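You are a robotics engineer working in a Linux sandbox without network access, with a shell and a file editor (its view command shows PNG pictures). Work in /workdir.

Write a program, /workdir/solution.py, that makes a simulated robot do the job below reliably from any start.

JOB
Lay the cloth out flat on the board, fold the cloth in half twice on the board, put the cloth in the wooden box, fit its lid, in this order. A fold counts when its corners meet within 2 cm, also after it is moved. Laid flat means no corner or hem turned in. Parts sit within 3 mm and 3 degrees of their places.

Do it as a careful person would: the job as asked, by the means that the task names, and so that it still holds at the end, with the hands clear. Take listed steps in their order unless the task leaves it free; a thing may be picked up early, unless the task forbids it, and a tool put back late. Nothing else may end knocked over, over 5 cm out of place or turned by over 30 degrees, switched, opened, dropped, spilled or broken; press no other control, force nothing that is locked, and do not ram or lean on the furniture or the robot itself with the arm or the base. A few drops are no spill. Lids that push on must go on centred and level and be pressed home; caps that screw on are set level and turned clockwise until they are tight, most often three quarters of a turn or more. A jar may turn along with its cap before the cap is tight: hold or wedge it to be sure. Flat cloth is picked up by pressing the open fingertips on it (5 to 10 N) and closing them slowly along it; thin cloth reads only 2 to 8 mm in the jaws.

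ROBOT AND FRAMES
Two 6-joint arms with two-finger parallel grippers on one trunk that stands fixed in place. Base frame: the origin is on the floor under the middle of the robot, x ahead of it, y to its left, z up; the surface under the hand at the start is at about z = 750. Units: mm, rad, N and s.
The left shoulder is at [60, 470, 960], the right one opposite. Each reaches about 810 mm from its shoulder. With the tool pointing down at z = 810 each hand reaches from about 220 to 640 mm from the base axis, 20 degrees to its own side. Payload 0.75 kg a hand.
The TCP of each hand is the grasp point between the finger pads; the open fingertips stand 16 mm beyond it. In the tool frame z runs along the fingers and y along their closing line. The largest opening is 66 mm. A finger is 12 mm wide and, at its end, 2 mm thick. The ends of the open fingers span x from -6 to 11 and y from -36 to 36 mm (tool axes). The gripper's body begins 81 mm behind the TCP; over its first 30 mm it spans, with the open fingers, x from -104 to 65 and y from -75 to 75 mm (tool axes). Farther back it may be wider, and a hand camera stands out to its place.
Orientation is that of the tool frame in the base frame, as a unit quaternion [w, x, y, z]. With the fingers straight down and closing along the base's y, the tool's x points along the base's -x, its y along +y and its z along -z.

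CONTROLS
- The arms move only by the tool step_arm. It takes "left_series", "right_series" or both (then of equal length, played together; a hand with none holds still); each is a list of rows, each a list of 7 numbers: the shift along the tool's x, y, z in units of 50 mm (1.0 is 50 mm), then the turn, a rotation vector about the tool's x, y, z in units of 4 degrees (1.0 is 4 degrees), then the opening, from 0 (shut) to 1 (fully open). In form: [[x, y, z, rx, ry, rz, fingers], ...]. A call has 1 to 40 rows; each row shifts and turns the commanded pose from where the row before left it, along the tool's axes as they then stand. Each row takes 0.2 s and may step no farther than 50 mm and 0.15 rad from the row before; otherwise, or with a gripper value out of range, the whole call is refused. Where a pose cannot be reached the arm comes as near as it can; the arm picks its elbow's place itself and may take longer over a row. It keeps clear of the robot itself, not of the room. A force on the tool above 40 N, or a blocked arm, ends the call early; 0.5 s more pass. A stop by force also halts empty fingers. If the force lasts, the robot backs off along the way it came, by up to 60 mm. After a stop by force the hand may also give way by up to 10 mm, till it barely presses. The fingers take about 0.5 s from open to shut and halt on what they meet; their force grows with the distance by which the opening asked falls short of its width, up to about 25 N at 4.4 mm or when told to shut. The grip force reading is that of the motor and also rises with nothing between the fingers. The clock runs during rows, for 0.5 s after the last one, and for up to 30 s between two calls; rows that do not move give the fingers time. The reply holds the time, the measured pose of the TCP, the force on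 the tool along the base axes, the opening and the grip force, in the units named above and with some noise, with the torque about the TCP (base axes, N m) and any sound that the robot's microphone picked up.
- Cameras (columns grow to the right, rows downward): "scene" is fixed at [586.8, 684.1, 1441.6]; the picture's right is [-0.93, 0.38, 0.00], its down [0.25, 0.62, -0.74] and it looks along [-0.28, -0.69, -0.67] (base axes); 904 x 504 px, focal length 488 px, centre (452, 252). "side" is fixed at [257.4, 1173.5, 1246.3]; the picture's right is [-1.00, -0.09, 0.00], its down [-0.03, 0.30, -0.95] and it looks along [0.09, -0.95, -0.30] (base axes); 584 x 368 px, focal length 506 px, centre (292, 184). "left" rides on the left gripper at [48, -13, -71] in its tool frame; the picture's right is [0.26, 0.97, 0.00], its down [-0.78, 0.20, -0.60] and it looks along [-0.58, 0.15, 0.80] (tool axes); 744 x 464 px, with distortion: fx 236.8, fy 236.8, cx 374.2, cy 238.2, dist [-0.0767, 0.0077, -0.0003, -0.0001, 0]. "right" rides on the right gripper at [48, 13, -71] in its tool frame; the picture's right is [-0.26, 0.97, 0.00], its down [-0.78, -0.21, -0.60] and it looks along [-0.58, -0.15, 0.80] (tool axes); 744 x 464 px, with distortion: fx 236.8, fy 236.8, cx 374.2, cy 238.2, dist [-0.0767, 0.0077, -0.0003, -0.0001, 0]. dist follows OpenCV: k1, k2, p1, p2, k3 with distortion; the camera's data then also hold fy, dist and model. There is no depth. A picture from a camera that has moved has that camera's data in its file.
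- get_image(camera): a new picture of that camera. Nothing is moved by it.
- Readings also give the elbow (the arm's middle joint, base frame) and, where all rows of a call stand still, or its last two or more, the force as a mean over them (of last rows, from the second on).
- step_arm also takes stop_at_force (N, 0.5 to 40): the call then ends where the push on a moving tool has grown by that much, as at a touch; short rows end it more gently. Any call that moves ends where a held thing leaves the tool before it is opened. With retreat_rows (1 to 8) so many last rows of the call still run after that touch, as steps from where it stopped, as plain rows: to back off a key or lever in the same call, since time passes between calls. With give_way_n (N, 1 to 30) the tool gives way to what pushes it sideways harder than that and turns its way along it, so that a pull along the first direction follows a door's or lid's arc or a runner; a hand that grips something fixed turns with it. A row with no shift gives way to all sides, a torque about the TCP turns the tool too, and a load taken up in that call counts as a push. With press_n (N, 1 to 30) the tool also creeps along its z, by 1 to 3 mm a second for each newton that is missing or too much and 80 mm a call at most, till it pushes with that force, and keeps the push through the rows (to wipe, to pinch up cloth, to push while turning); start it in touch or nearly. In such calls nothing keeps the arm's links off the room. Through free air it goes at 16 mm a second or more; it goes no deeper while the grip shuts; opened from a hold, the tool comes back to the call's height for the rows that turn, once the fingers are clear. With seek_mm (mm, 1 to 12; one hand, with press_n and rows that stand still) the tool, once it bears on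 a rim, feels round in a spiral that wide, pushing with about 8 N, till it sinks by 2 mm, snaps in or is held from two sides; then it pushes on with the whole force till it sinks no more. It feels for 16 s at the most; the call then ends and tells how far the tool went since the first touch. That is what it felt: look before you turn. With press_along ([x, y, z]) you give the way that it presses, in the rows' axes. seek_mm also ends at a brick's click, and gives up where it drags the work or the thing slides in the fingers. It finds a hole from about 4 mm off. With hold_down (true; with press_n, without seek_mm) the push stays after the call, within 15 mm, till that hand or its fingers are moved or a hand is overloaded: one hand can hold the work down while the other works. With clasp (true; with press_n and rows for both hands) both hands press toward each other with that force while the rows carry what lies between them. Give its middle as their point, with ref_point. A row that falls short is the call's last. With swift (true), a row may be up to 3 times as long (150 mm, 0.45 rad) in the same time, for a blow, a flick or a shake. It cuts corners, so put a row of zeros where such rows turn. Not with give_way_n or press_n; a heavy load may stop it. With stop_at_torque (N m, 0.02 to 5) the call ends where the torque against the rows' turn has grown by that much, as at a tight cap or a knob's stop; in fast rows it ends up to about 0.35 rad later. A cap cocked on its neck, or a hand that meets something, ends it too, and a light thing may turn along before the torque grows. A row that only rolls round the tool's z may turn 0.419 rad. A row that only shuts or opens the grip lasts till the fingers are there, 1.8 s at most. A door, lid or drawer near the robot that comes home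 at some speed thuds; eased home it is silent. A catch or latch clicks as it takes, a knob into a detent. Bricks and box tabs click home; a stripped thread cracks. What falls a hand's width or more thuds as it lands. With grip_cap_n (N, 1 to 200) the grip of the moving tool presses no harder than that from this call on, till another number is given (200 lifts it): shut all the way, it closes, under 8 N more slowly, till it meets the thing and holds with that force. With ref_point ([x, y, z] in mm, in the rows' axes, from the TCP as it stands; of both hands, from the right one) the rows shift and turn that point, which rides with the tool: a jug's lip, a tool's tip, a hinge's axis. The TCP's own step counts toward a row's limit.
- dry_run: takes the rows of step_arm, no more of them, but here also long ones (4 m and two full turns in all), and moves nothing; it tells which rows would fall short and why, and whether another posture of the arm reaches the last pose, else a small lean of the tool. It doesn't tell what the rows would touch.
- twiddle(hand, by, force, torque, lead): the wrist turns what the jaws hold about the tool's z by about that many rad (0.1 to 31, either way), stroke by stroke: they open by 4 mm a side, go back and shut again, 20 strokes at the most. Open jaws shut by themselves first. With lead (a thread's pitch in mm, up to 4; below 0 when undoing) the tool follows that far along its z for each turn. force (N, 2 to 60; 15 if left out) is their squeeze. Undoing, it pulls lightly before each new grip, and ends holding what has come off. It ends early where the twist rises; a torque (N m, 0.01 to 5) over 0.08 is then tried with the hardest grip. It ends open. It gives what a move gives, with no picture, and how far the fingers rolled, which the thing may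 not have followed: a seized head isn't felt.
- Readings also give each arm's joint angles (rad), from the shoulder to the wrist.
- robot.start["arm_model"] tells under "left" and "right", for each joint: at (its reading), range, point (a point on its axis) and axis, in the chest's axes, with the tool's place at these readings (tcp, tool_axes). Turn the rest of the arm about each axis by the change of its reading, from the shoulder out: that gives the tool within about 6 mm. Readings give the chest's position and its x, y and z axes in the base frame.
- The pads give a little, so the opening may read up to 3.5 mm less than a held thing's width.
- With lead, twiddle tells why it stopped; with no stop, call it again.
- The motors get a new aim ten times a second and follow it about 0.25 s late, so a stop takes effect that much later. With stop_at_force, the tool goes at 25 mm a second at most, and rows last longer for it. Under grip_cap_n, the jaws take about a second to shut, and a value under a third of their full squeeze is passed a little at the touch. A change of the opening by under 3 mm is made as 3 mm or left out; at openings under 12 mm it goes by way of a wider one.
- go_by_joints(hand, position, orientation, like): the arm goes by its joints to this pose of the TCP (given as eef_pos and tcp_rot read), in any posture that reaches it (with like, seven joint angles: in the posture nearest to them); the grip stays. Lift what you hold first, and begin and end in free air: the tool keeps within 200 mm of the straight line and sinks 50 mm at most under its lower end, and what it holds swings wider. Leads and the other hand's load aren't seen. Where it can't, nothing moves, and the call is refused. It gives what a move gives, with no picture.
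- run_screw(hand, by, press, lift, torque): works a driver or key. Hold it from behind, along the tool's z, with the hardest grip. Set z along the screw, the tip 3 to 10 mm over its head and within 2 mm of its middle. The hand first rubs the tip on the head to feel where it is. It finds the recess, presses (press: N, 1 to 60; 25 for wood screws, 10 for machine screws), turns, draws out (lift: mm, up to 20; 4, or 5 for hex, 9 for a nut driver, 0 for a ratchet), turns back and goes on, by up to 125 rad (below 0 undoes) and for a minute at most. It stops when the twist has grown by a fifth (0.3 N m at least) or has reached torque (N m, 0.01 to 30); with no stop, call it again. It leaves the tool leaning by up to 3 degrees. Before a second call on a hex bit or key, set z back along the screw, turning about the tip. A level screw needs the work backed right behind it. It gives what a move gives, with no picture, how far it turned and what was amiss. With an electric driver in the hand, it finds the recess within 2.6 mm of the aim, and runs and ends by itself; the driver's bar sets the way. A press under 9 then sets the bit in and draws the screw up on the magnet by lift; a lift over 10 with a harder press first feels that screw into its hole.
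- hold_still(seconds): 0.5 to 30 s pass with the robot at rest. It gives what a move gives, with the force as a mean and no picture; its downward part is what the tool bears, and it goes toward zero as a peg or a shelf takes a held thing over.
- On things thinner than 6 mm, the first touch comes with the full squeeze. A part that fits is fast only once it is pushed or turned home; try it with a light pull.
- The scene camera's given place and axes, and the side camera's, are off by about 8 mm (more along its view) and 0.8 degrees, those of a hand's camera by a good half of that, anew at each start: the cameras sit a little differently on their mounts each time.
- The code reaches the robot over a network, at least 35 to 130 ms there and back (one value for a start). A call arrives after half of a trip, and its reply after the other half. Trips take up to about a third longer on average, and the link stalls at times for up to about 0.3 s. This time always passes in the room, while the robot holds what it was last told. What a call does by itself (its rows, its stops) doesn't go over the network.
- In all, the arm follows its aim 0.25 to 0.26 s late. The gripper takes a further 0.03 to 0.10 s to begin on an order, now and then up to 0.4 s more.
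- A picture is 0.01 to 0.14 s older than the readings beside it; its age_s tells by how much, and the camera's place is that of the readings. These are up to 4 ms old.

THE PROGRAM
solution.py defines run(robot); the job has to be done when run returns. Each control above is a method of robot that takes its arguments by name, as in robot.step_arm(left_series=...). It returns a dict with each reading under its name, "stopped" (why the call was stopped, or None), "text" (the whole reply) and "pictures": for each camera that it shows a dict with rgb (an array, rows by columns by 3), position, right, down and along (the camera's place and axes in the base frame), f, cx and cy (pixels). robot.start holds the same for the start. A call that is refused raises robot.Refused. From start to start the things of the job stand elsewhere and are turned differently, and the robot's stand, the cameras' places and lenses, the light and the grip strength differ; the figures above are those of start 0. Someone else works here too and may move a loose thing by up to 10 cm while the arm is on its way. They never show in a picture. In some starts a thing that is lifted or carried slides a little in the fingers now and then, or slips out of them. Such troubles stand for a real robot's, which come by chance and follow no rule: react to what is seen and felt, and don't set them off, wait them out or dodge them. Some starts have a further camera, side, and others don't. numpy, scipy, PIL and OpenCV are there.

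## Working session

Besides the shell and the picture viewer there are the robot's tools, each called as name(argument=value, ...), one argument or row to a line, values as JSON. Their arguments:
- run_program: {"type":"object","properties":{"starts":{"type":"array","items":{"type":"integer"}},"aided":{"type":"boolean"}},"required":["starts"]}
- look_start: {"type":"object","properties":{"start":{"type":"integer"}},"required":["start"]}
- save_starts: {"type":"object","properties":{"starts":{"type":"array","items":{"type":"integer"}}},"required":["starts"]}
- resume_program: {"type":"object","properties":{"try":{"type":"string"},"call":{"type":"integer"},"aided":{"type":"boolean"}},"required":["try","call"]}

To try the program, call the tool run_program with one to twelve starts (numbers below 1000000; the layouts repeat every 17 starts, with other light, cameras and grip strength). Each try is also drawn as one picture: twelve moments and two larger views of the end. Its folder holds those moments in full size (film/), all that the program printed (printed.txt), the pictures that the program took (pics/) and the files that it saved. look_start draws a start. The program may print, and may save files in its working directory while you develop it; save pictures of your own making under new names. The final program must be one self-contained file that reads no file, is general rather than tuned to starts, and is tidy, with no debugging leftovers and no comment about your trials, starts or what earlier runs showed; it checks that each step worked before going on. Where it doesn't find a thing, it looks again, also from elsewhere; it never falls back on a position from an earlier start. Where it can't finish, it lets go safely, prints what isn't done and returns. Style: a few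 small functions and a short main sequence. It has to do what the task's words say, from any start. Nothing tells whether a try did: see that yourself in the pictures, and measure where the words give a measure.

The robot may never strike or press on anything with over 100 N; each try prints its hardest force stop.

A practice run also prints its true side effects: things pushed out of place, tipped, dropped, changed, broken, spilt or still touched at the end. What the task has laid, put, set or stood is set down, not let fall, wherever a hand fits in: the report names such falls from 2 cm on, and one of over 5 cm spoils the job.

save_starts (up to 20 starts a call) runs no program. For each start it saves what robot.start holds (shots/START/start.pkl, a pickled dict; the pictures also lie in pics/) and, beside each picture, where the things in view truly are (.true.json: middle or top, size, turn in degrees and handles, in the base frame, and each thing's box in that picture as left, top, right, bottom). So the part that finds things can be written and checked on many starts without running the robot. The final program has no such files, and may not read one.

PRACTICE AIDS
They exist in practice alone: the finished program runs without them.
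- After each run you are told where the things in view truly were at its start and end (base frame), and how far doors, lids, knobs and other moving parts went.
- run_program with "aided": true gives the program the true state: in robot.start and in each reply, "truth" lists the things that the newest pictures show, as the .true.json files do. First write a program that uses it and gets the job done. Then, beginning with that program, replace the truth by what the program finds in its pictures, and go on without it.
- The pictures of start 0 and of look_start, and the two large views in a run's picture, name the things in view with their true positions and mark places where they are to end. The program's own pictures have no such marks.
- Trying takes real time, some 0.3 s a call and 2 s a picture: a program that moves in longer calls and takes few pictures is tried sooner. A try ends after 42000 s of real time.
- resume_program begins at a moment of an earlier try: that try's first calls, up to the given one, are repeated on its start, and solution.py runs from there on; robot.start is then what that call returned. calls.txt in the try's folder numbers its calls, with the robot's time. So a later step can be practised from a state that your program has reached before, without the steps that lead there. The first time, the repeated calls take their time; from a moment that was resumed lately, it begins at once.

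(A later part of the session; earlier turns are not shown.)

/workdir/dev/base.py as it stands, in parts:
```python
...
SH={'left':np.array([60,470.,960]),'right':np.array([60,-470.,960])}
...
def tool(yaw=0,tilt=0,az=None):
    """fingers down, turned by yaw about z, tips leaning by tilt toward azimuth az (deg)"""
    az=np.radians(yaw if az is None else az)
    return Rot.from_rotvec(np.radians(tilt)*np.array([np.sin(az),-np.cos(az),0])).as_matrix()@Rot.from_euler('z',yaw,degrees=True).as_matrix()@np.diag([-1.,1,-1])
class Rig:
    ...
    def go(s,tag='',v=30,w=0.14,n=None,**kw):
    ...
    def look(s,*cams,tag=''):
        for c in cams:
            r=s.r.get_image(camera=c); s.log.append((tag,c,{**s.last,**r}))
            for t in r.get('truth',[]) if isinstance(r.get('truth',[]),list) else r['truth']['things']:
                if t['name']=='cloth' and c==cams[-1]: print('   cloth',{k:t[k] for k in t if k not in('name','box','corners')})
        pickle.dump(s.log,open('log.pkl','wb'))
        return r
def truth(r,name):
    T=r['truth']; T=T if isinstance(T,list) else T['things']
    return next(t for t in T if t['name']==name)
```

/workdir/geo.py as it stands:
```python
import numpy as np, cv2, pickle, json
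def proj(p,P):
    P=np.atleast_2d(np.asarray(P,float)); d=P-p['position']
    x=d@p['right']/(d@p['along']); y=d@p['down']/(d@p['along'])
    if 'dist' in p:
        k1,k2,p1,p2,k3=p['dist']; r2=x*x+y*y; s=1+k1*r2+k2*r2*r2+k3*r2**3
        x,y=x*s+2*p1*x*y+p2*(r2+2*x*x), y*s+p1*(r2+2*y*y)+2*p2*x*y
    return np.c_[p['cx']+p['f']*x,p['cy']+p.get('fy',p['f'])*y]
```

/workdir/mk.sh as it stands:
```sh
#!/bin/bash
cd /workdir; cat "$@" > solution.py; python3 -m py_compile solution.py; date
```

View /workdir/runs/002_start0/film.png

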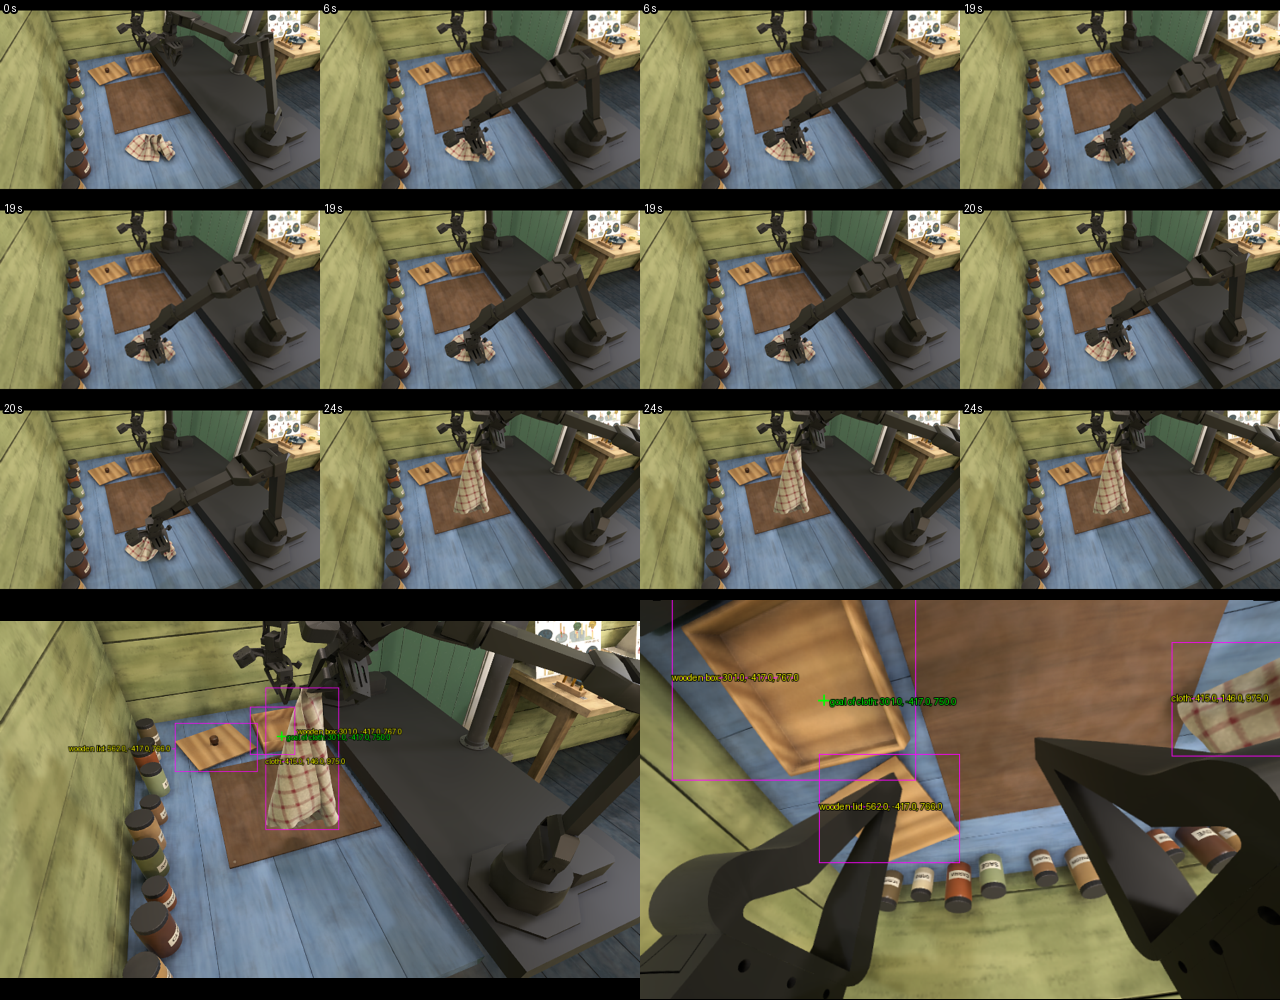

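```bash
cd /workdir; cat > mont.py <<'E'
import sys, cv2, numpy as np, glob, os
def mont(ims,cols=3,w=600,out='tmp/a.png',labels=None):
    h=int(w*0.62); T=[]
    for i,im in enumerate(ims):
        k=min(w/im.shape[1],h/im.shape[0]); t=np.zeros((h,w,3),np.uint8); r=cv2.resize(im,None,fx=k,fy=k,interpolation=cv2.INTER_AREA if k<1 else cv2.INTER_CUBIC); t[:r.shape[0],:r.shape[1]]=r[:h,:w]
        if labels: cv2.putText(t,str(labels[i]),(4,16),0,.5,(0,255,255),1,cv2.LINE_AA)
        T.append(t)
    while len(T)%cols: T.append(T[0]*0)
    cv2.imwrite(out,np.vstack([np.hstack(T[i:i+cols]) for i in range(0,len(T),cols)]))
if __name__=='__main__':
    fs=sys.argv[3:]
    mont([cv2.imread(f) for f in fs],int(sys.argv[1]),int(sys.argv[2]),labels=[f.split('/')[1]+' '+os.path.basename(f)[:-4] for f in fs])
E
P=runs/002_start0/pics; python3 mont.py 3 560 $P/002_left.png $P/007_left.png $P/011_left.png $P/014_left.png $P/017_left.png $P/020_left.png $P/022_side.png $P/023_scene.png $P/015_scene.png
```

```text
(no output)
```

View /workdir/tmp/a.png

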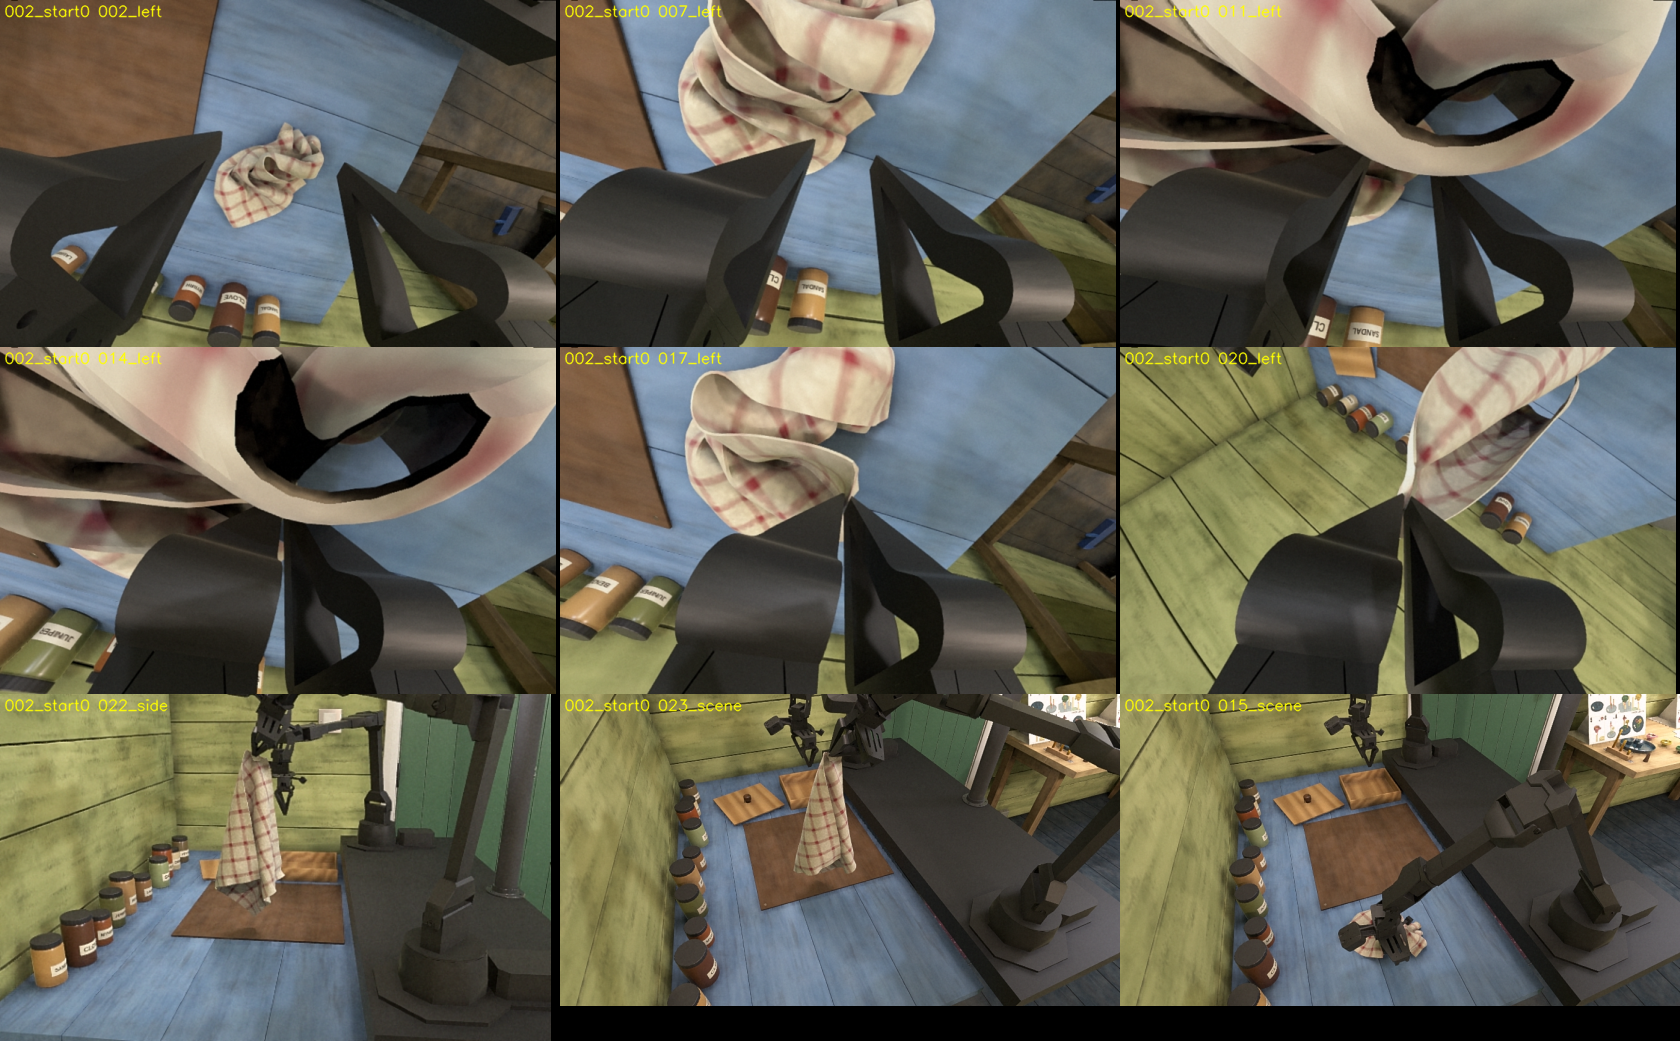

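```bash
cd /workdir; cat > dev/e2.py <<'E'
def run(robot):
    g=Rig(robot); B=np.array(truth(robot.start,'board')['top'])
    print(robot.start.keys())
    r=robot.dry_run(left_series=[[0,0,0,0,0,0,0]]); print({k:v for k,v in r.items() if k not in('truth','pictures')})
    r=robot.dry_run(left_series=[[0,0,4,0,0,0,0]]*4); print({k:v for k,v in r.items() if k not in('truth','pictures')})
    g.go('rpark',right=([330,-260,1080],tool(70,-10),1))
    d=B[:2]-SH['left'][:2]; az=np.degrees(np.arctan2(d[1],d[0])); u=np.r_[d/np.linalg.norm(d),0]
    S=np.r_[SH['left'][:2],B[2]]
    for roll in (0,90,-90):
        Rz=Rot.from_euler('z',roll,degrees=True).as_matrix()
        g.go('up',left=[(S+u*480+[0,0,380],tool(az,60)@Rz,0),(S+u*690+[0,0,440],tool(az,75)@Rz,0)],v=30)
        g.look('scene',tag='hang')
        g.go('lay',left=[(S+u*660+[0,0,370],tool(az,70)@Rz,0),(S+u*540+[0,0,200],tool(az,40)@Rz,0),(S+u*400+[20,0,70],tool(az,25)@Rz,0),(S+u*330+[40,0,35],tool(az,20)@Rz,0)],v=25)
        g.look('right','scene',tag='laid')
E
./mk.sh dev/base.py dev/e2.py
```

```text
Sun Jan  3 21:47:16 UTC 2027
```

resume_program(
  try="002_start0",
  call=21,
  aided=true,
)

```text
start 0: the program ran to its end; ended at 60 s after 18 calls; force stops 0; side effects: paste cloth is still touched; picture: runs/003_start0/film.png
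truly, at the start (base frame, mm): cloth middle [456.0, 279.0, 765.0], its own corners [[426.0, 346.0, 745.0], [372.0, 281.0, 751.0], [552.0, 269.0, 745.0], [464.0, 349.0, 746.0]], 23% lying open; board top [398.0, -69.0, 750.0], turned -91.0 degrees; cloth box top [301.0, -417.0, 750.0], turned -91.0 degrees; wooden lid middle [562.0, -417.0, 766.0], turned -73.0 degrees; wooden box middle [301.0, -417.0, 767.0], turned -91.0 degrees
truly, at the end (base frame, mm): cloth middle [359.0, 3.0, 768.0], its own corners [[264.0, -114.0, 751.0], [419.0, -137.0, 753.0], [372.0, 28.0, 751.0], [279.0, 163.0, 774.0]], 54% lying open; board top [398.0, -69.0, 750.0], turned -91.0 degrees; cloth box top [301.0, -417.0, 750.0], turned -91.0 degrees; wooden lid middle [562.0, -417.0, 766.0], turned -73.0 degrees; wooden box middle [301.0, -417.0, 767.0], turned -91.0 degrees
3, 4 (row 2: joint 2 at its end (1 is at the shoulder); short by 5.0 mm and 0.0 rad; no clear posture reaches the last pose from here)', 'left hand would fall short': 'row 2, 3, 4 (row 2: joint 2 at its end (1 is at the shoulder); short by 5.0 mm and 0.0 rad; no clear posture reaches the last pose from here)'}
[rpark] t=26.7 real=5 stop=None pics=[]
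    right pos=[ 330.3 -260.2 1072.5] err=[ 0.3 -0.2 -7.5] rerr=[-0.7  0.5 -0.5] F=[0.7, -0.5, -3.2] w=66.0 g=0.0
[up] t=30.6 real=13 stop=None pics=[]
    left pos=[ 420.6 -115.4 1203.1] err=[-6.  -0.8 13.1] rerr=[-0.5 -1.2 -0.1] F=[-6.6, 11.2, -5.4] w=2.1 g=24.7
   cloth {'centre': [444.0, -147.0, 1010.0], 'top_z': 1223.0, 'own_corners': [[415.0, -103.0, 920.0], [515.0, -190.0, 818.0], [415.0, -166.0, 961.0], [433.0, -131.0, 1197.0]], 'lies_open': 0.17}
[lay] t=36.2 real=27 stop=None pics=[]
    left pos=[284.6 181.5 795.7] err=[ 9.3 -8.9 10.7] rerr=[-1.6 -1.7 -0. ] F=[2.0, -1.6, 0.3] w=2.1 g=25.2
   cloth {'centre': [343.0, 27.0, 764.0], 'top_z': 798.0, 'own_corners': [[267.0, 8.0, 751.0], [426.0, -160.0, 751.0], [332.0, 49.0, 751.0], [291.0, 179.0, 772.0]], 'lies_open': 0.43}
[up] t=41.2 real=42 stop=None pics=[]
    left pos=[ 419.9 -112.7 1201. ] err=[-6.7  1.9 11. ] rerr=[-0.4 -1.1 -0.3] F=[-6.7, 9.2, -6.1] w=2.4 g=24.8
   cloth {'centre': [447.0, -136.0, 1001.0], 'top_z': 1211.0, 'own_corners': [[467.0, -81.0, 930.0], [455.0, -113.0, 795.0], [474.0, -146.0, 943.0], [435.0, -129.0, 1211.0]], 'lies_open': 0.13}
[lay] t=46.9 real=57 stop=None pics=[]
    left pos=[285.  178.6 795.3] err=[  9.7 -11.8  10.3] rerr=[-2.  -2.  -0.1] F=[0.8, 0.0, 1.2] w=2.1 g=25.4
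   cloth {'centre': [355.0, 18.0, 770.0], 'top_z': 802.0, 'own_corners': [[437.0, 8.0, 751.0], [431.0, -48.0, 763.0], [364.0, -51.0, 761.0], [299.0, 165.0, 779.0]], 'lies_open': 0.3}
[up] t=54.0 real=75 stop=None pics=[]
    left pos=[ 420.7 -111.5 1204.1] err=[-5.9  3.1 14.1] rerr=[-0.6 -1.3  0.1] F=[-5.8, 11.5, -6.3] w=2.1 g=25.5
   cloth {'centre': [436.0, -143.0, 1011.0], 'top_z': 1211.0, 'own_corners': [[367.0, -143.0, 934.0], [426.0, -169.0, 813.0], [449.0, -120.0, 929.0], [422.0, -133.0, 1199.0]], 'lies_open': 0.15}
[lay] t=59.5 real=89 stop=None pics=[]
    left pos=[283.2 177.  797.1] err=[  7.9 -13.4  12.1] rerr=[-2.  -2.2 -0.3] F=[0.6, -1.9, 3.1] w=2.1 g=24.8
   cloth {'centre': [359.0, 3.0, 768.0], 'top_z': 808.0, 'own_corners': [[264.0, -114.0, 751.0], [419.0, -137.0, 753.0], [372.0, 28.0, 751.0], [279.0, 163.0, 774.0]], 'lies_open': 0.54}
```

save_starts(
  starts=[21,38,55,72,24,41,32,49,100,101,102,103,104,105,107,108,109,110,111,112],
)

```text
shots/21: start.pkl, pics/000_scene.true.json, pics/000_right.true.json, pics/000_left.true.json, pics/000_side.true.json
shots/38: start.pkl, pics/000_scene.true.json, pics/000_right.true.json, pics/000_left.true.json, pics/000_side.true.json
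shots/55: start.pkl, pics/000_scene.true.json, pics/000_right.true.json, pics/000_left.true.json, pics/000_side.true.json
shots/72: start.pkl, pics/000_scene.true.json, pics/000_right.true.json, pics/000_left.true.json, pics/000_side.true.json
shots/24: start.pkl, pics/000_scene.true.json, pics/000_right.true.json, pics/000_left.true.json, pics/000_side.true.json
shots/41: start.pkl, pics/000_scene.true.json, pics/000_right.true.json, pics/000_left.true.json, pics/000_side.true.json
shots/32: start.pkl, pics/000_scene.true.json, pics/000_right.true.json, pics/000_left.true.json, pics/000_side.true.json
shots/49: start.pkl, pics/000_scene.true.json, pics/000_right.true.json, pics/000_left.true.json, pics/000_side.true.json
shots/100: start.pkl, pics/000_scene.true.json, pics/000_right.true.json, pics/000_left.true.json, pics/000_side.true.json
shots/101: start.pkl, pics/000_scene.true.json, pics/000_right.true.json, pics/000_left.true.json, pics/000_side.true.json
shots/102: start.pkl, pics/000_scene.true.json, pics/000_right.true.json, pics/000_left.true.json, pics/000_side.true.json
shots/103: start.pkl, pics/000_scene.true.json, pics/000_right.true.json, pics/000_left.true.json, pics/000_side.true.json
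shots/104: start.pkl, pics/000_scene.true.json, pics/000_right.true.json, pics/000_left.true.json, pics/000_side.true.json
shots/105: start.pkl, pics/000_scene.true.json, pics/000_right.true.json, pics/000_left.true.json, pics/000_side.true.json
shots/107: start.pkl, pics/000_scene.true.json, pics/000_right.true.json, pics/000_left.true.json, pics/000_side.true.json
shots/108: start.pkl, pics/000_scene.true.json, pics/000_right.true.json, pics/000_left.true.json, pics/000_side.true.json
shots/109: start.pkl, pics/000_scene.true.json, pics/000_right.true.json, pics/000_left.true.json, pics/000_side.true.json
shots/110: start.pkl, pics/000_scene.true.json, pics/000_right.true.json, pics/000_left.true.json, pics/000_side.true.json
shots/111: start.pkl, pics/000_scene.true.json, pics/000_right.true.json, pics/000_left.true.json, pics/000_side.true.json
shots/112: start.pkl, pics/000_scene.true.json, pics/000_right.true.json, pics/000_left.true.json, pics/000_side.true.json
```

```bash
cd /workdir; head -3 runs/003_start0/printed.txt | cut -c1-600; python3 -c "
from geo import *
for s in [21, 38, 55, 72, 24, 41, 32, 49, 100, 101, 102, 103, 104, 105, 107, 108, 109, 110, 111, 112]:
    d=pickle.load(open(f'shots/{s}/start.pkl','rb'))
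    t={x['name']:x for x in json.load(open(f'shots/{s}/pics/000_scene.true.json'))['things']}
    p=d['pictures']['scene']
    print(s,s%17,len(d['pictures']),p['position'],p['f'],'dist' in p,d['pictures']['left']['f'],d['left_eef_pos'],d['right_eef_pos'],t['board']['top'],t['board']['yaw'])
"; P=runs/003_start0/pics; ls $P | grep png | tr '\n' ' '; python3 mont.py 3 560 $(ls $P/*.png | tail -9)
```

```text
dict_keys(['stopped', 'text', 'time_s', 'left_eef_pos', 'left_tcp_rot', 'left_force', 'left_torque', 'left_width', 'left_grasp_force', 'left_joint angles', 'left_elbow', 'right_eef_pos', 'right_tcp_rot', 'right_force', 'right_torque', 'right_width', 'right_grasp_force', 'right_joint angles', 'right_elbow', 'chest position', 'chest axes', 'taken', 'truth', 'pictures', 'arm_model'])
{'stopped': None, 'text': 'every row is in reach', 'every row is in reach': ''}
{'stopped': None, 'text': 'left hand would fall short: row 2, 3, 4 (row 2: joint 2 at its end (1 is at the shoulder); short by 5.0 mm and 0.0 rad; no clear posture reaches the last pose from here)', 'left hand would fall short': 'row 2, 3, 4 (row 2: joint 2 at its end (1 is at the shoulder); short by 5.0 mm and 0.0 rad; no clear posture reaches the last pose from here)'}
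21 4 4 [ 666.7  328.7 1691.5] 431.9 False 236.8 [287.6, 20.8, 1077.4] [437.3, -358.0, 1019.5] [431.0, -148.0, 740.0] -92.0
38 4 4 [ 729.4  644.4 1886.1] 618.9 False 236.8 [284.2, 48.3, 1046.1] [370.2, -325.9, 1011.0] [431.0, -148.0, 740.0] -92.0
55 4 4 [ 911.6 -347.3 1693.5] 462.0 False 236.8 [352.3, -5.2, 956.3] [173.5, -810.7, 1019.0] [333.0, -627.0, 747.0] -137.0
72 4 4 [ 691.4  898.3 1824.5] 671.6 False 236.8 [187.3, 469.6, 913.6] [186.9, -469.8, 912.2] [383.0, -96.0, 754.0] -92.0
24 7 4 [ 174.6  583.9 2004. ] 674.8 False 236.8 [347.6, 59.7, 1027.3] [416.8, -389.2, 1022.8] [419.0, -116.0, 744.0] -90.0
41 7 4 [ 672.2  619.2 1433.1] 462.8 False 236.8 [351.6, 23.5, 993.6] [471.9, -333.3, 979.4] [419.0, -116.0, 744.0] -90.0
32 15 4 [ 685.4  378.4 1762.3] 484.0 False 236.8 [187.4, 470.8, 913.6] [185.0, -469.4, 910.3] [374.0, -134.0, 742.0] -94.0
49 15 4 [ 557.2  682.2 1555.5] 506.9 False 236.8 [187.2, 470.7, 913.8] [184.9, -469.5, 910.3] [374.0, -134.0, 742.0] -94.0
100 15 4 [ 289.1 1010.8 1611.2] 692.4 False 236.8 [344.0, 75.5, 989.4] [394.5, -262.8, 1039.3] [427.0, -89.0, 749.0] -94.0
101 16 4 [ 374.6  750.5 1990.3] 590.0 False 236.8 [334.8, 110.2, 1003.3] [316.7, -155.9, 1052.7] [384.0, -2.0, 747.0] -84.0
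102 0 4 [ 668.2  664.7 1422.9] 476.8 False 236.8 [346.1, 65.1, 994.3] [301.9, -183.8, 1076.9] [398.0, -69.0, 746.0] -91.0
103 1 4 [ 674.8  550.3 1486.4] 446.3 False 236.8 [287.6, 20.0, 1046.6] [329.4, -350.1, 1085.1] [434.0, -149.0, 747.0] -91.0
104 2 4 [ 147.3  677.6 1978.1] 685.2 False 236.8 [320.7, 147.5, 1016.3] [326.9, -132.4, 1019.8] [421.0, -32.0, 749.0] -91.0
105 3 4 [ 613.7  523.6 1568.7] 449.4 False 236.8 [349.8, 39.5, 1012.0] [382.0, -355.8, 1074.6] [454.0, -141.0, 751.0] -91.0
107 5 4 [ 477.8  522.3 1644.1] 417.1 False 236.8 [347.0, 55.0, 977.3] [420.9, -321.3, 1058.9] [431.0, -74.0, 745.0] -85.0
108 6 4 [ 531.9  686.1 1433.2] 543.8 False 236.8 [286.6, 31.0, 1078.3] [340.0, -242.6, 1032.4] [438.0, -94.0, 742.0] -84.0
109 7 4 [ 670.   638.8 1408.8] 470.8 False 236.8 [351.0, 26.4, 981.9] [396.1, -385.2, 1042.1] [419.0, -116.0, 749.0] -90.0
110 8 4 [-108.6  780.8 1849.2] 692.4 False 236.8 [335.0, 108.0, 989.1] [317.9, -152.4, 1058.0] [380.0, -14.0, 739.0] -86.0
111 9 4 [ 637.7  653.9 1458.5] 456.1 False 236.8 [339.1, 97.3, 1045.7] [315.6, -158.3, 1052.7] [394.0, -67.0, 750.0] -89.0
112 10 4 [ 230.   764.9 1385.7] 502.9 False 236.8 [321.9, 143.3, 999.2] [373.7, -185.2, 996.1] [402.0, -34.0, 744.0] -83.0
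025_scene.png 031_scene.png 034_right.png 035_scene.png 037_scene.png 040_right.png 041_scene.png 044_scene.png 047_right.png 048_scene.png 
```

View /workdir/tmp/a.png

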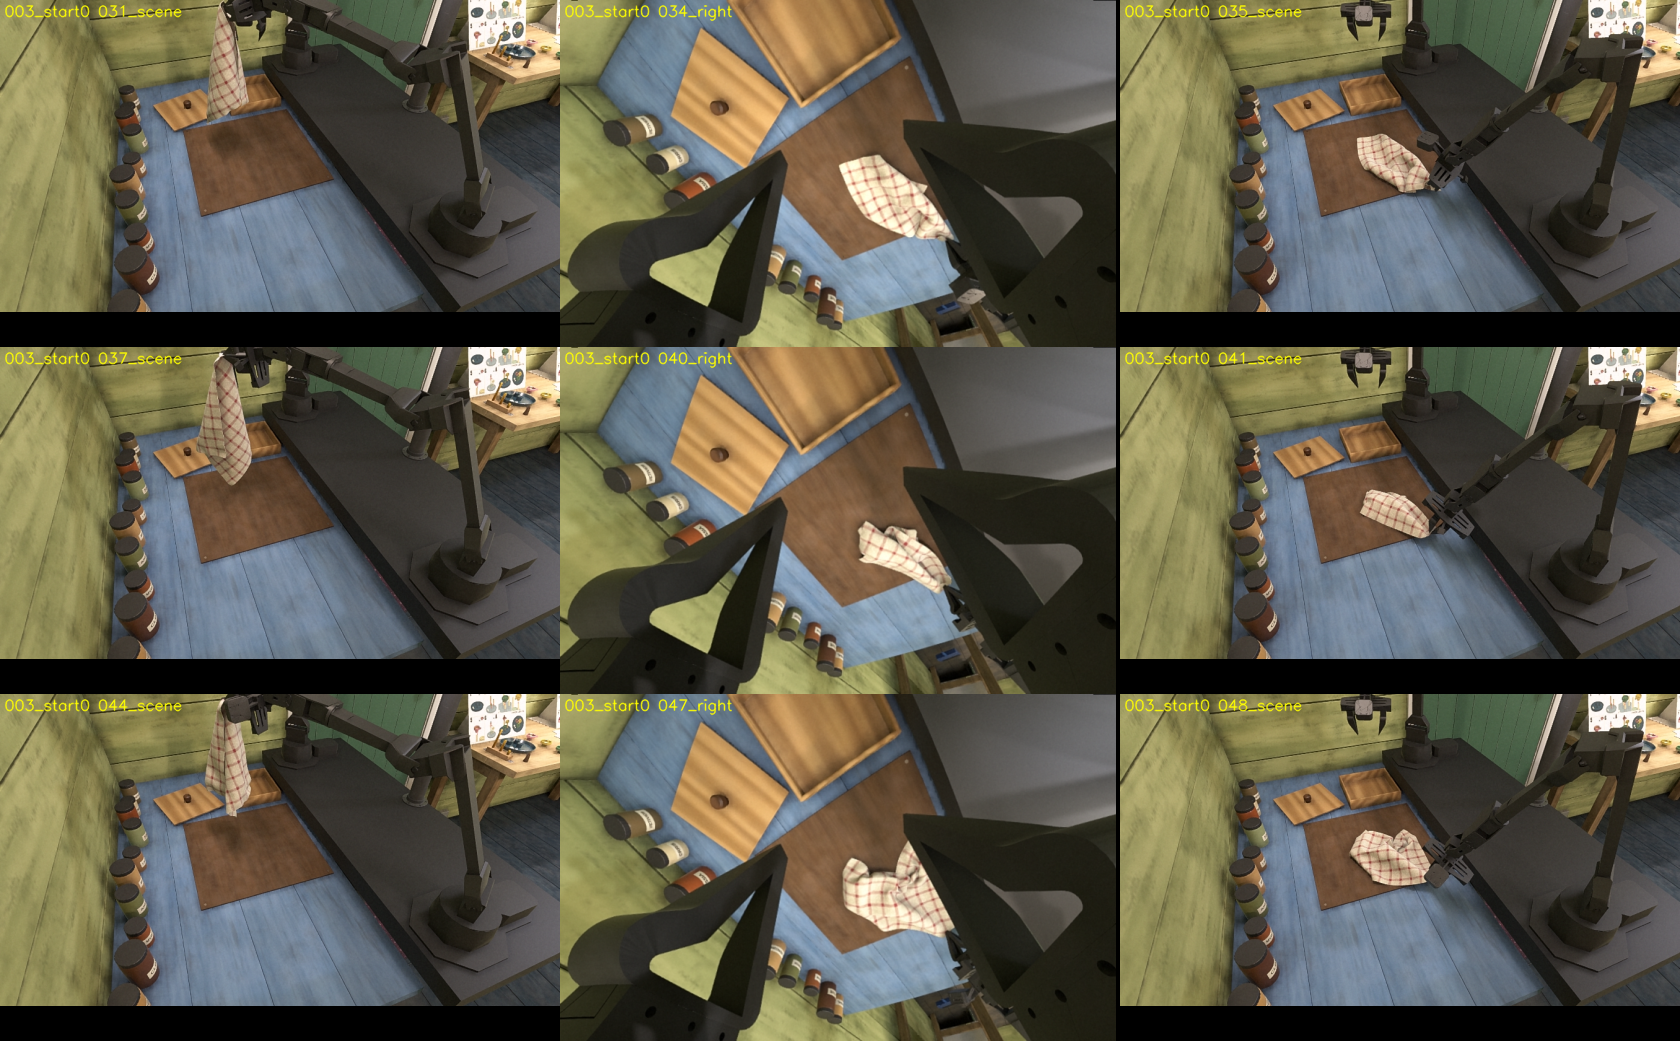

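```bash
cd /workdir
cat > dev/e3.py <<'E'
def run(robot):
    g=Rig(robot); B=np.array(truth(robot.start,'board')['top']); Z=B[2]
    g.cmd['left'][0]+=[-4,5,-4]
    c=np.array(truth(robot.start,'cloth')['own_corners'])
    p=np.r_[c[0,:2]+[14,16],Z+16]; RR=tool(90,15); RL=tool(-90,15)
    g.go('over',right=[(p+[0,-30,120],RR,.55),(p+[0,0,40],RR,.55)])
    g.look('right',tag='over')
    g.go('down',right=(p+[0,0,-14],RR,.55),v=12)
    g.look('right',tag='down')
    g.go('close',right=(p+[0,0,-14.5],RR,0),n=5)
    g.look('right',tag='closed')
    x=400; y=B[1]+35
    g.go('lift',right=[(p+[20,0,60],RR,0),([x,y-120,Z+370],tool(90,35,70),0)],left=[(g.cmd['left'][0]+[20,-20,60],None,0),([x,y+120,Z+370],tool(-60,35,-70),0)])
    g.look('right','left','side','scene',tag='hang')
    g.go('far',right=([560,y-130,Z+350],tool(90,35,50),0),left=([560,y+130,Z+350],tool(-60,35,-50),0))
    g.look('side','scene',tag='far')
    g.go('lay',right=([430,y-130,Z+200],tool(90,25,60),0),left=([430,y+130,Z+200],tool(-60,25,-60),0),v=25)
    g.look('side','scene',tag='half')
    g.go('lay',right=[([300,y-130,Z+70],RR,0),([255,y-130,Z+28],RR,0)],left=[([300,y+130,Z+70],tool(-60,15,-90),0),([255,y+130,Z+28],tool(-60,15,-90),0)],v=25)
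    g.look('right','left','scene',tag='laid')
    g.go('open',right=(None,None,.8),left=(None,None,.8))
    g.go('up',right=[([255,y-150,Z+100],RR,.8),([330,y-230,Z+250],RR,1)],left=[([255,y+150,Z+100],RL,.8),([300,y+260,Z+250],RL,1)])
    g.look('right','left','scene',tag='free')
E
./mk.sh dev/base.py dev/e3.py; tail -2 runs/003_start0/calls.txt
```

```text
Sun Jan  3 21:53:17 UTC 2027
38 59.5 s get_image
39 59.6 s get_image
```

resume_program(
  try="003_start0",
  call=39,
  aided=true,
)

```text
start 0: the program ran to its end; ended at 82 s after 26 calls; force stops 0; side effects: none; picture: runs/005_start0/film.png
truly, at the start (base frame, mm): cloth middle [456.0, 279.0, 765.0], its own corners [[426.0, 346.0, 745.0], [372.0, 281.0, 751.0], [552.0, 269.0, 745.0], [464.0, 349.0, 746.0]], 23% lying open; board top [398.0, -69.0, 750.0], turned -91.0 degrees; cloth box top [301.0, -417.0, 750.0], turned -91.0 degrees; wooden lid middle [562.0, -417.0, 766.0], turned -73.0 degrees; wooden box middle [301.0, -417.0, 767.0], turned -91.0 degrees
truly, at the end (base frame, mm): cloth middle [373.0, -22.0, 755.0], its own corners [[235.0, -177.0, 751.0], [469.0, -151.0, 751.0], [478.0, 121.0, 751.0], [232.0, 130.0, 751.0]], 86% lying open; board top [398.0, -69.0, 750.0], turned -91.0 degrees; cloth box top [301.0, -417.0, 750.0], turned -91.0 degrees; wooden lid middle [562.0, -417.0, 766.0], turned -73.0 degrees; wooden box middle [301.0, -417.0, 767.0], turned -91.0 degrees
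n': 0.53}
[lift] t=69.7 real=26 stop=None pics=[]
    right pos=[ 398.6 -153.8 1119.8] err=[-1.4  0.2 -0.2] rerr=[-0.   0.5  0.1] F=[0.2, 0.7, -3.7] w=2.4 g=19.3
    left pos=[ 403.2   83.5 1113.9] err=[ 3.2 -2.5 -6.1] rerr=[1.  0.9 0.3] F=[-6.1, 5.0, -4.2] w=2.1 g=25.1
   cloth {'centre': [409.0, -30.0, 980.0], 'top_z': 1121.0, 'own_corners': [[402.0, -167.0, 1096.0], [344.0, -146.0, 852.0], [377.0, 115.0, 850.0], [409.0, 74.0, 1093.0]], 'lies_open': 0.21}
[far] t=71.9 real=34 stop=None pics=[]
    right pos=[ 554.7 -163.4 1111.6] err=[-5.3  0.6 11.6] rerr=[1.  0.2 0.3] F=[-9.3, -4.4, -4.9] w=2.4 g=19.5
    left pos=[ 564.6   91.1 1096.2] err=[ 4.6 -4.9 -3.8] rerr=[0.2 0.8 0.4] F=[-7.8, 4.7, -3.6] w=2.1 g=24.7
   cloth {'centre': [583.0, -32.0, 974.0], 'top_z': 1109.0, 'own_corners': [[562.0, -178.0, 1089.0], [536.0, -159.0, 837.0], [562.0, 113.0, 837.0], [578.0, 86.0, 1082.0]], 'lies_open': 0.19}
[lay] t=74.3 real=41 stop=None pics=[]
    right pos=[ 432.2 -159.3  953.2] err=[2.2 4.7 3.2] rerr=[0.3 0.2 0.5] F=[6.7, 5.1, -1.2] w=2.4 g=19.2
    left pos=[435.1  93.  936.1] err=[  5.1  -3.  -13.9] rerr=[ 1.7  1.4 -0.2] F=[8.5, -7.8, -1.1] w=2.1 g=25.3
   cloth {'centre': [471.0, -36.0, 825.0], 'top_z': 947.0, 'own_corners': [[435.0, -176.0, 932.0], [470.0, -155.0, 751.0], [513.0, 94.0, 752.0], [442.0, 88.0, 913.0]], 'lies_open': 0.37}
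[lay] t=77.5 real=48 stop=None pics=[]
    right pos=[ 262.  -157.   792.3] err=[ 7.   7.  14.3] rerr=[ 1.2 -1.5  0.5] F=[1.4, 0.7, 3.4] w=2.4 g=19.3
    left pos=[261.7  94.7 780.5] err=[ 6.7 -1.3  2.5] rerr=[ 0.5 -0.1  0.3] F=[0.6, -1.1, 3.2] w=2.1 g=24.9
   cloth {'centre': [374.0, -24.0, 758.0], 'top_z': 786.0, 'own_corners': [[261.0, -176.0, 773.0], [469.0, -151.0, 751.0], [478.0, 121.0, 751.0], [267.0, 94.0, 763.0]], 'lies_open': 0.74}
[open] t=79.0 real=53 stop=None pics=[]
    right pos=[ 261.4 -157.7  792.1] err=[ 6.4  6.3 14.1] rerr=[ 1.1 -1.1  0. ] F=[0.9, 0.7, 3.0] w=53.1 g=0.1
    left pos=[260.5  95.6 778.6] err=[ 5.5 -0.4  0.6] rerr=[0.4 0.1 0.2] F=[2.6, -3.2, 1.4] w=53.1 g=0.0
[up] t=81.8 real=56 stop=None pics=[]
    right pos=[ 328.5 -262.3 1002.4] err=[-1.5  1.7  2.4] rerr=[0.4 0.1 0. ] F=[0.9, 0.4, -2.5] w=63.9 g=0.2
    left pos=[302.  224.4 992.3] err=[ 2.  -1.6 -7.7] rerr=[1.4 1.6 0.1] F=[-0.6, 0.1, -3.4] w=63.9 g=0.1
   cloth {'centre': [373.0, -22.0, 755.0], 'top_z': 773.0, 'own_corners': [[235.0, -177.0, 751.0], [469.0, -151.0, 751.0], [478.0, 121.0, 751.0], [232.0, 130.0, 751.0]], 'lies_open': 0.86}
```

```bash
cd /workdir; head -12 runs/005_start0/printed.txt | cut -c1-200; P=runs/005_start0/pics; python3 mont.py 5 400 $(ls $P/*.png | tail -17)
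```

```text
[over] t=62.4 real=5 stop=None pics=[]
    right pos=[280.1 -98.4 816.3] err=[ 2.1 -0.4 10.3] rerr=[ 0.4 -0.6  0.2] F=[-3.4, -3.5, 1.7] w=36.3 g=0.0
   cloth {'centre': [359.0, 3.0, 768.0], 'top_z': 808.0, 'own_corners': [[264.0, -114.0, 751.0], [419.0, -137.0, 753.0], [372.0, 28.0, 751.0], [279.0, 163.0, 773.0]], 'lies_open': 0.54}
[down] t=64.1 real=10 stop=None pics=[]
    right pos=[283.4 -93.1 770. ] err=[ 5.4  4.9 18. ] rerr=[ 1.2 -0.9 -0. ] F=[-3.2, -4.2, 11.8] w=36.3 g=0.5
   cloth {'centre': [359.0, 3.0, 768.0], 'top_z': 808.0, 'own_corners': [[264.0, -112.0, 751.0], [419.0, -137.0, 753.0], [372.0, 28.0, 751.0], [279.0, 163.0, 774.0]], 'lies_open': 0.54}
[close] t=66.0 real=15 stop=None pics=[]
    right pos=[283.3 -90.5 769.3] err=[ 5.3  7.5 17.8] rerr=[ 1.4 -1.2  0.3] F=[-2.3, -2.9, 8.5] w=2.4 g=18.9
   cloth {'centre': [358.0, 4.0, 767.0], 'top_z': 808.0, 'own_corners': [[282.0, -110.0, 751.0], [419.0, -136.0, 753.0], [372.0, 28.0, 751.0], [279.0, 163.0, 774.0]], 'lies_open': 0.53}
[lift] t=69.7 real=26 stop=None pics=[]
    right pos=[ 398.6 -153.8 1119.8] err=[-1.4  0.2 -0.2] rerr=[-0.   0.5  0.1] F=[0.2, 0.7, -3.7] w=2.4 g=19.3
    left pos=[ 403.2   83.5 1113.9] err=[ 3.2 -2.5 -6.1] rerr=[1.  0.9 0.3] F=[-6.1, 5.0, -4.2] w=2.1 g=25.1
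```

View /workdir/tmp/a.png

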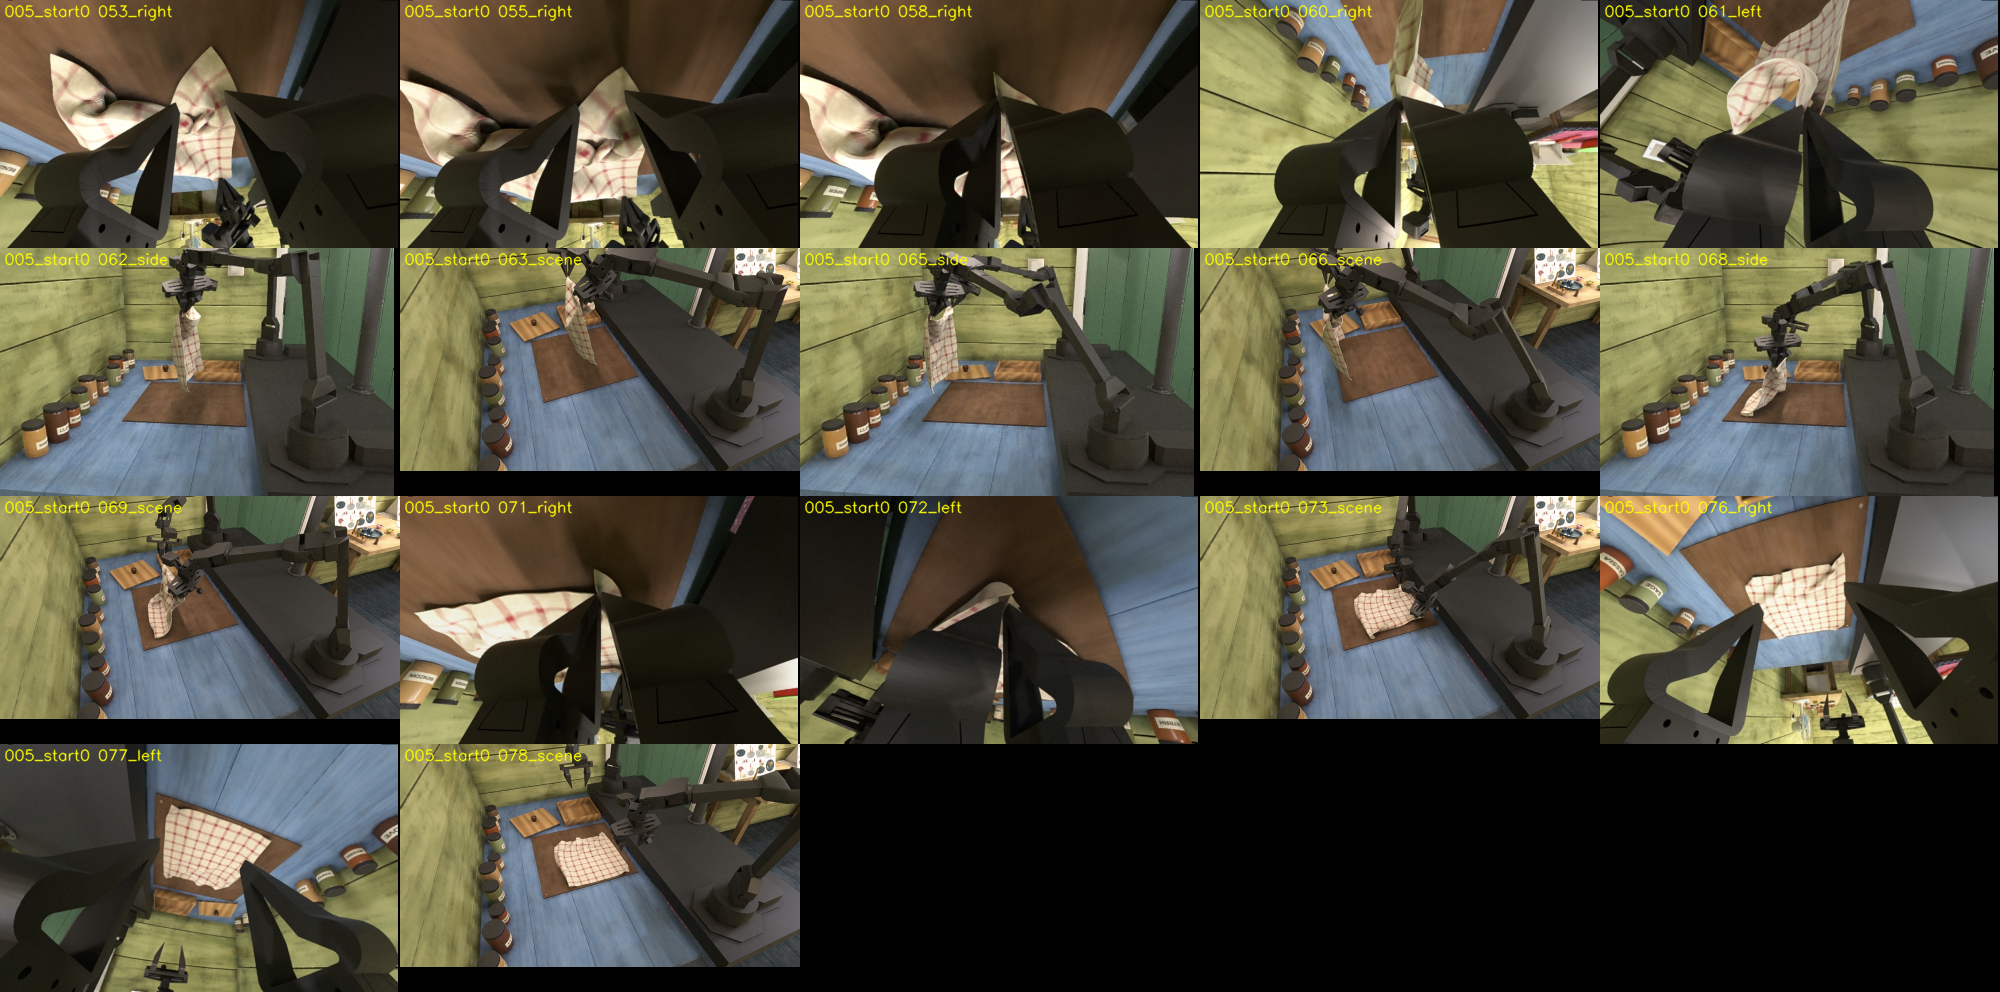

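```bash
cd /workdir; python3 -c "
import cv2; from mont import mont
P='runs/005_start0/pics/'
a=cv2.imread(P+'077_left.png')[70:320,240:620]; b=cv2.imread(P+'076_right.png')[70:310,200:540]; c=cv2.imread(P+'078_scene.png')[170:350,280:560]
d=cv2.imread(P+'062_side.png')[50:260,150:400]; e=cv2.imread(P+'065_side.png')[50:260,100:350]; f=cv2.imread(P+'068_side.png')[100:280,150:400]
mont([a,b,c,d,e,f],3,600)"
```

```text
(no output)
```

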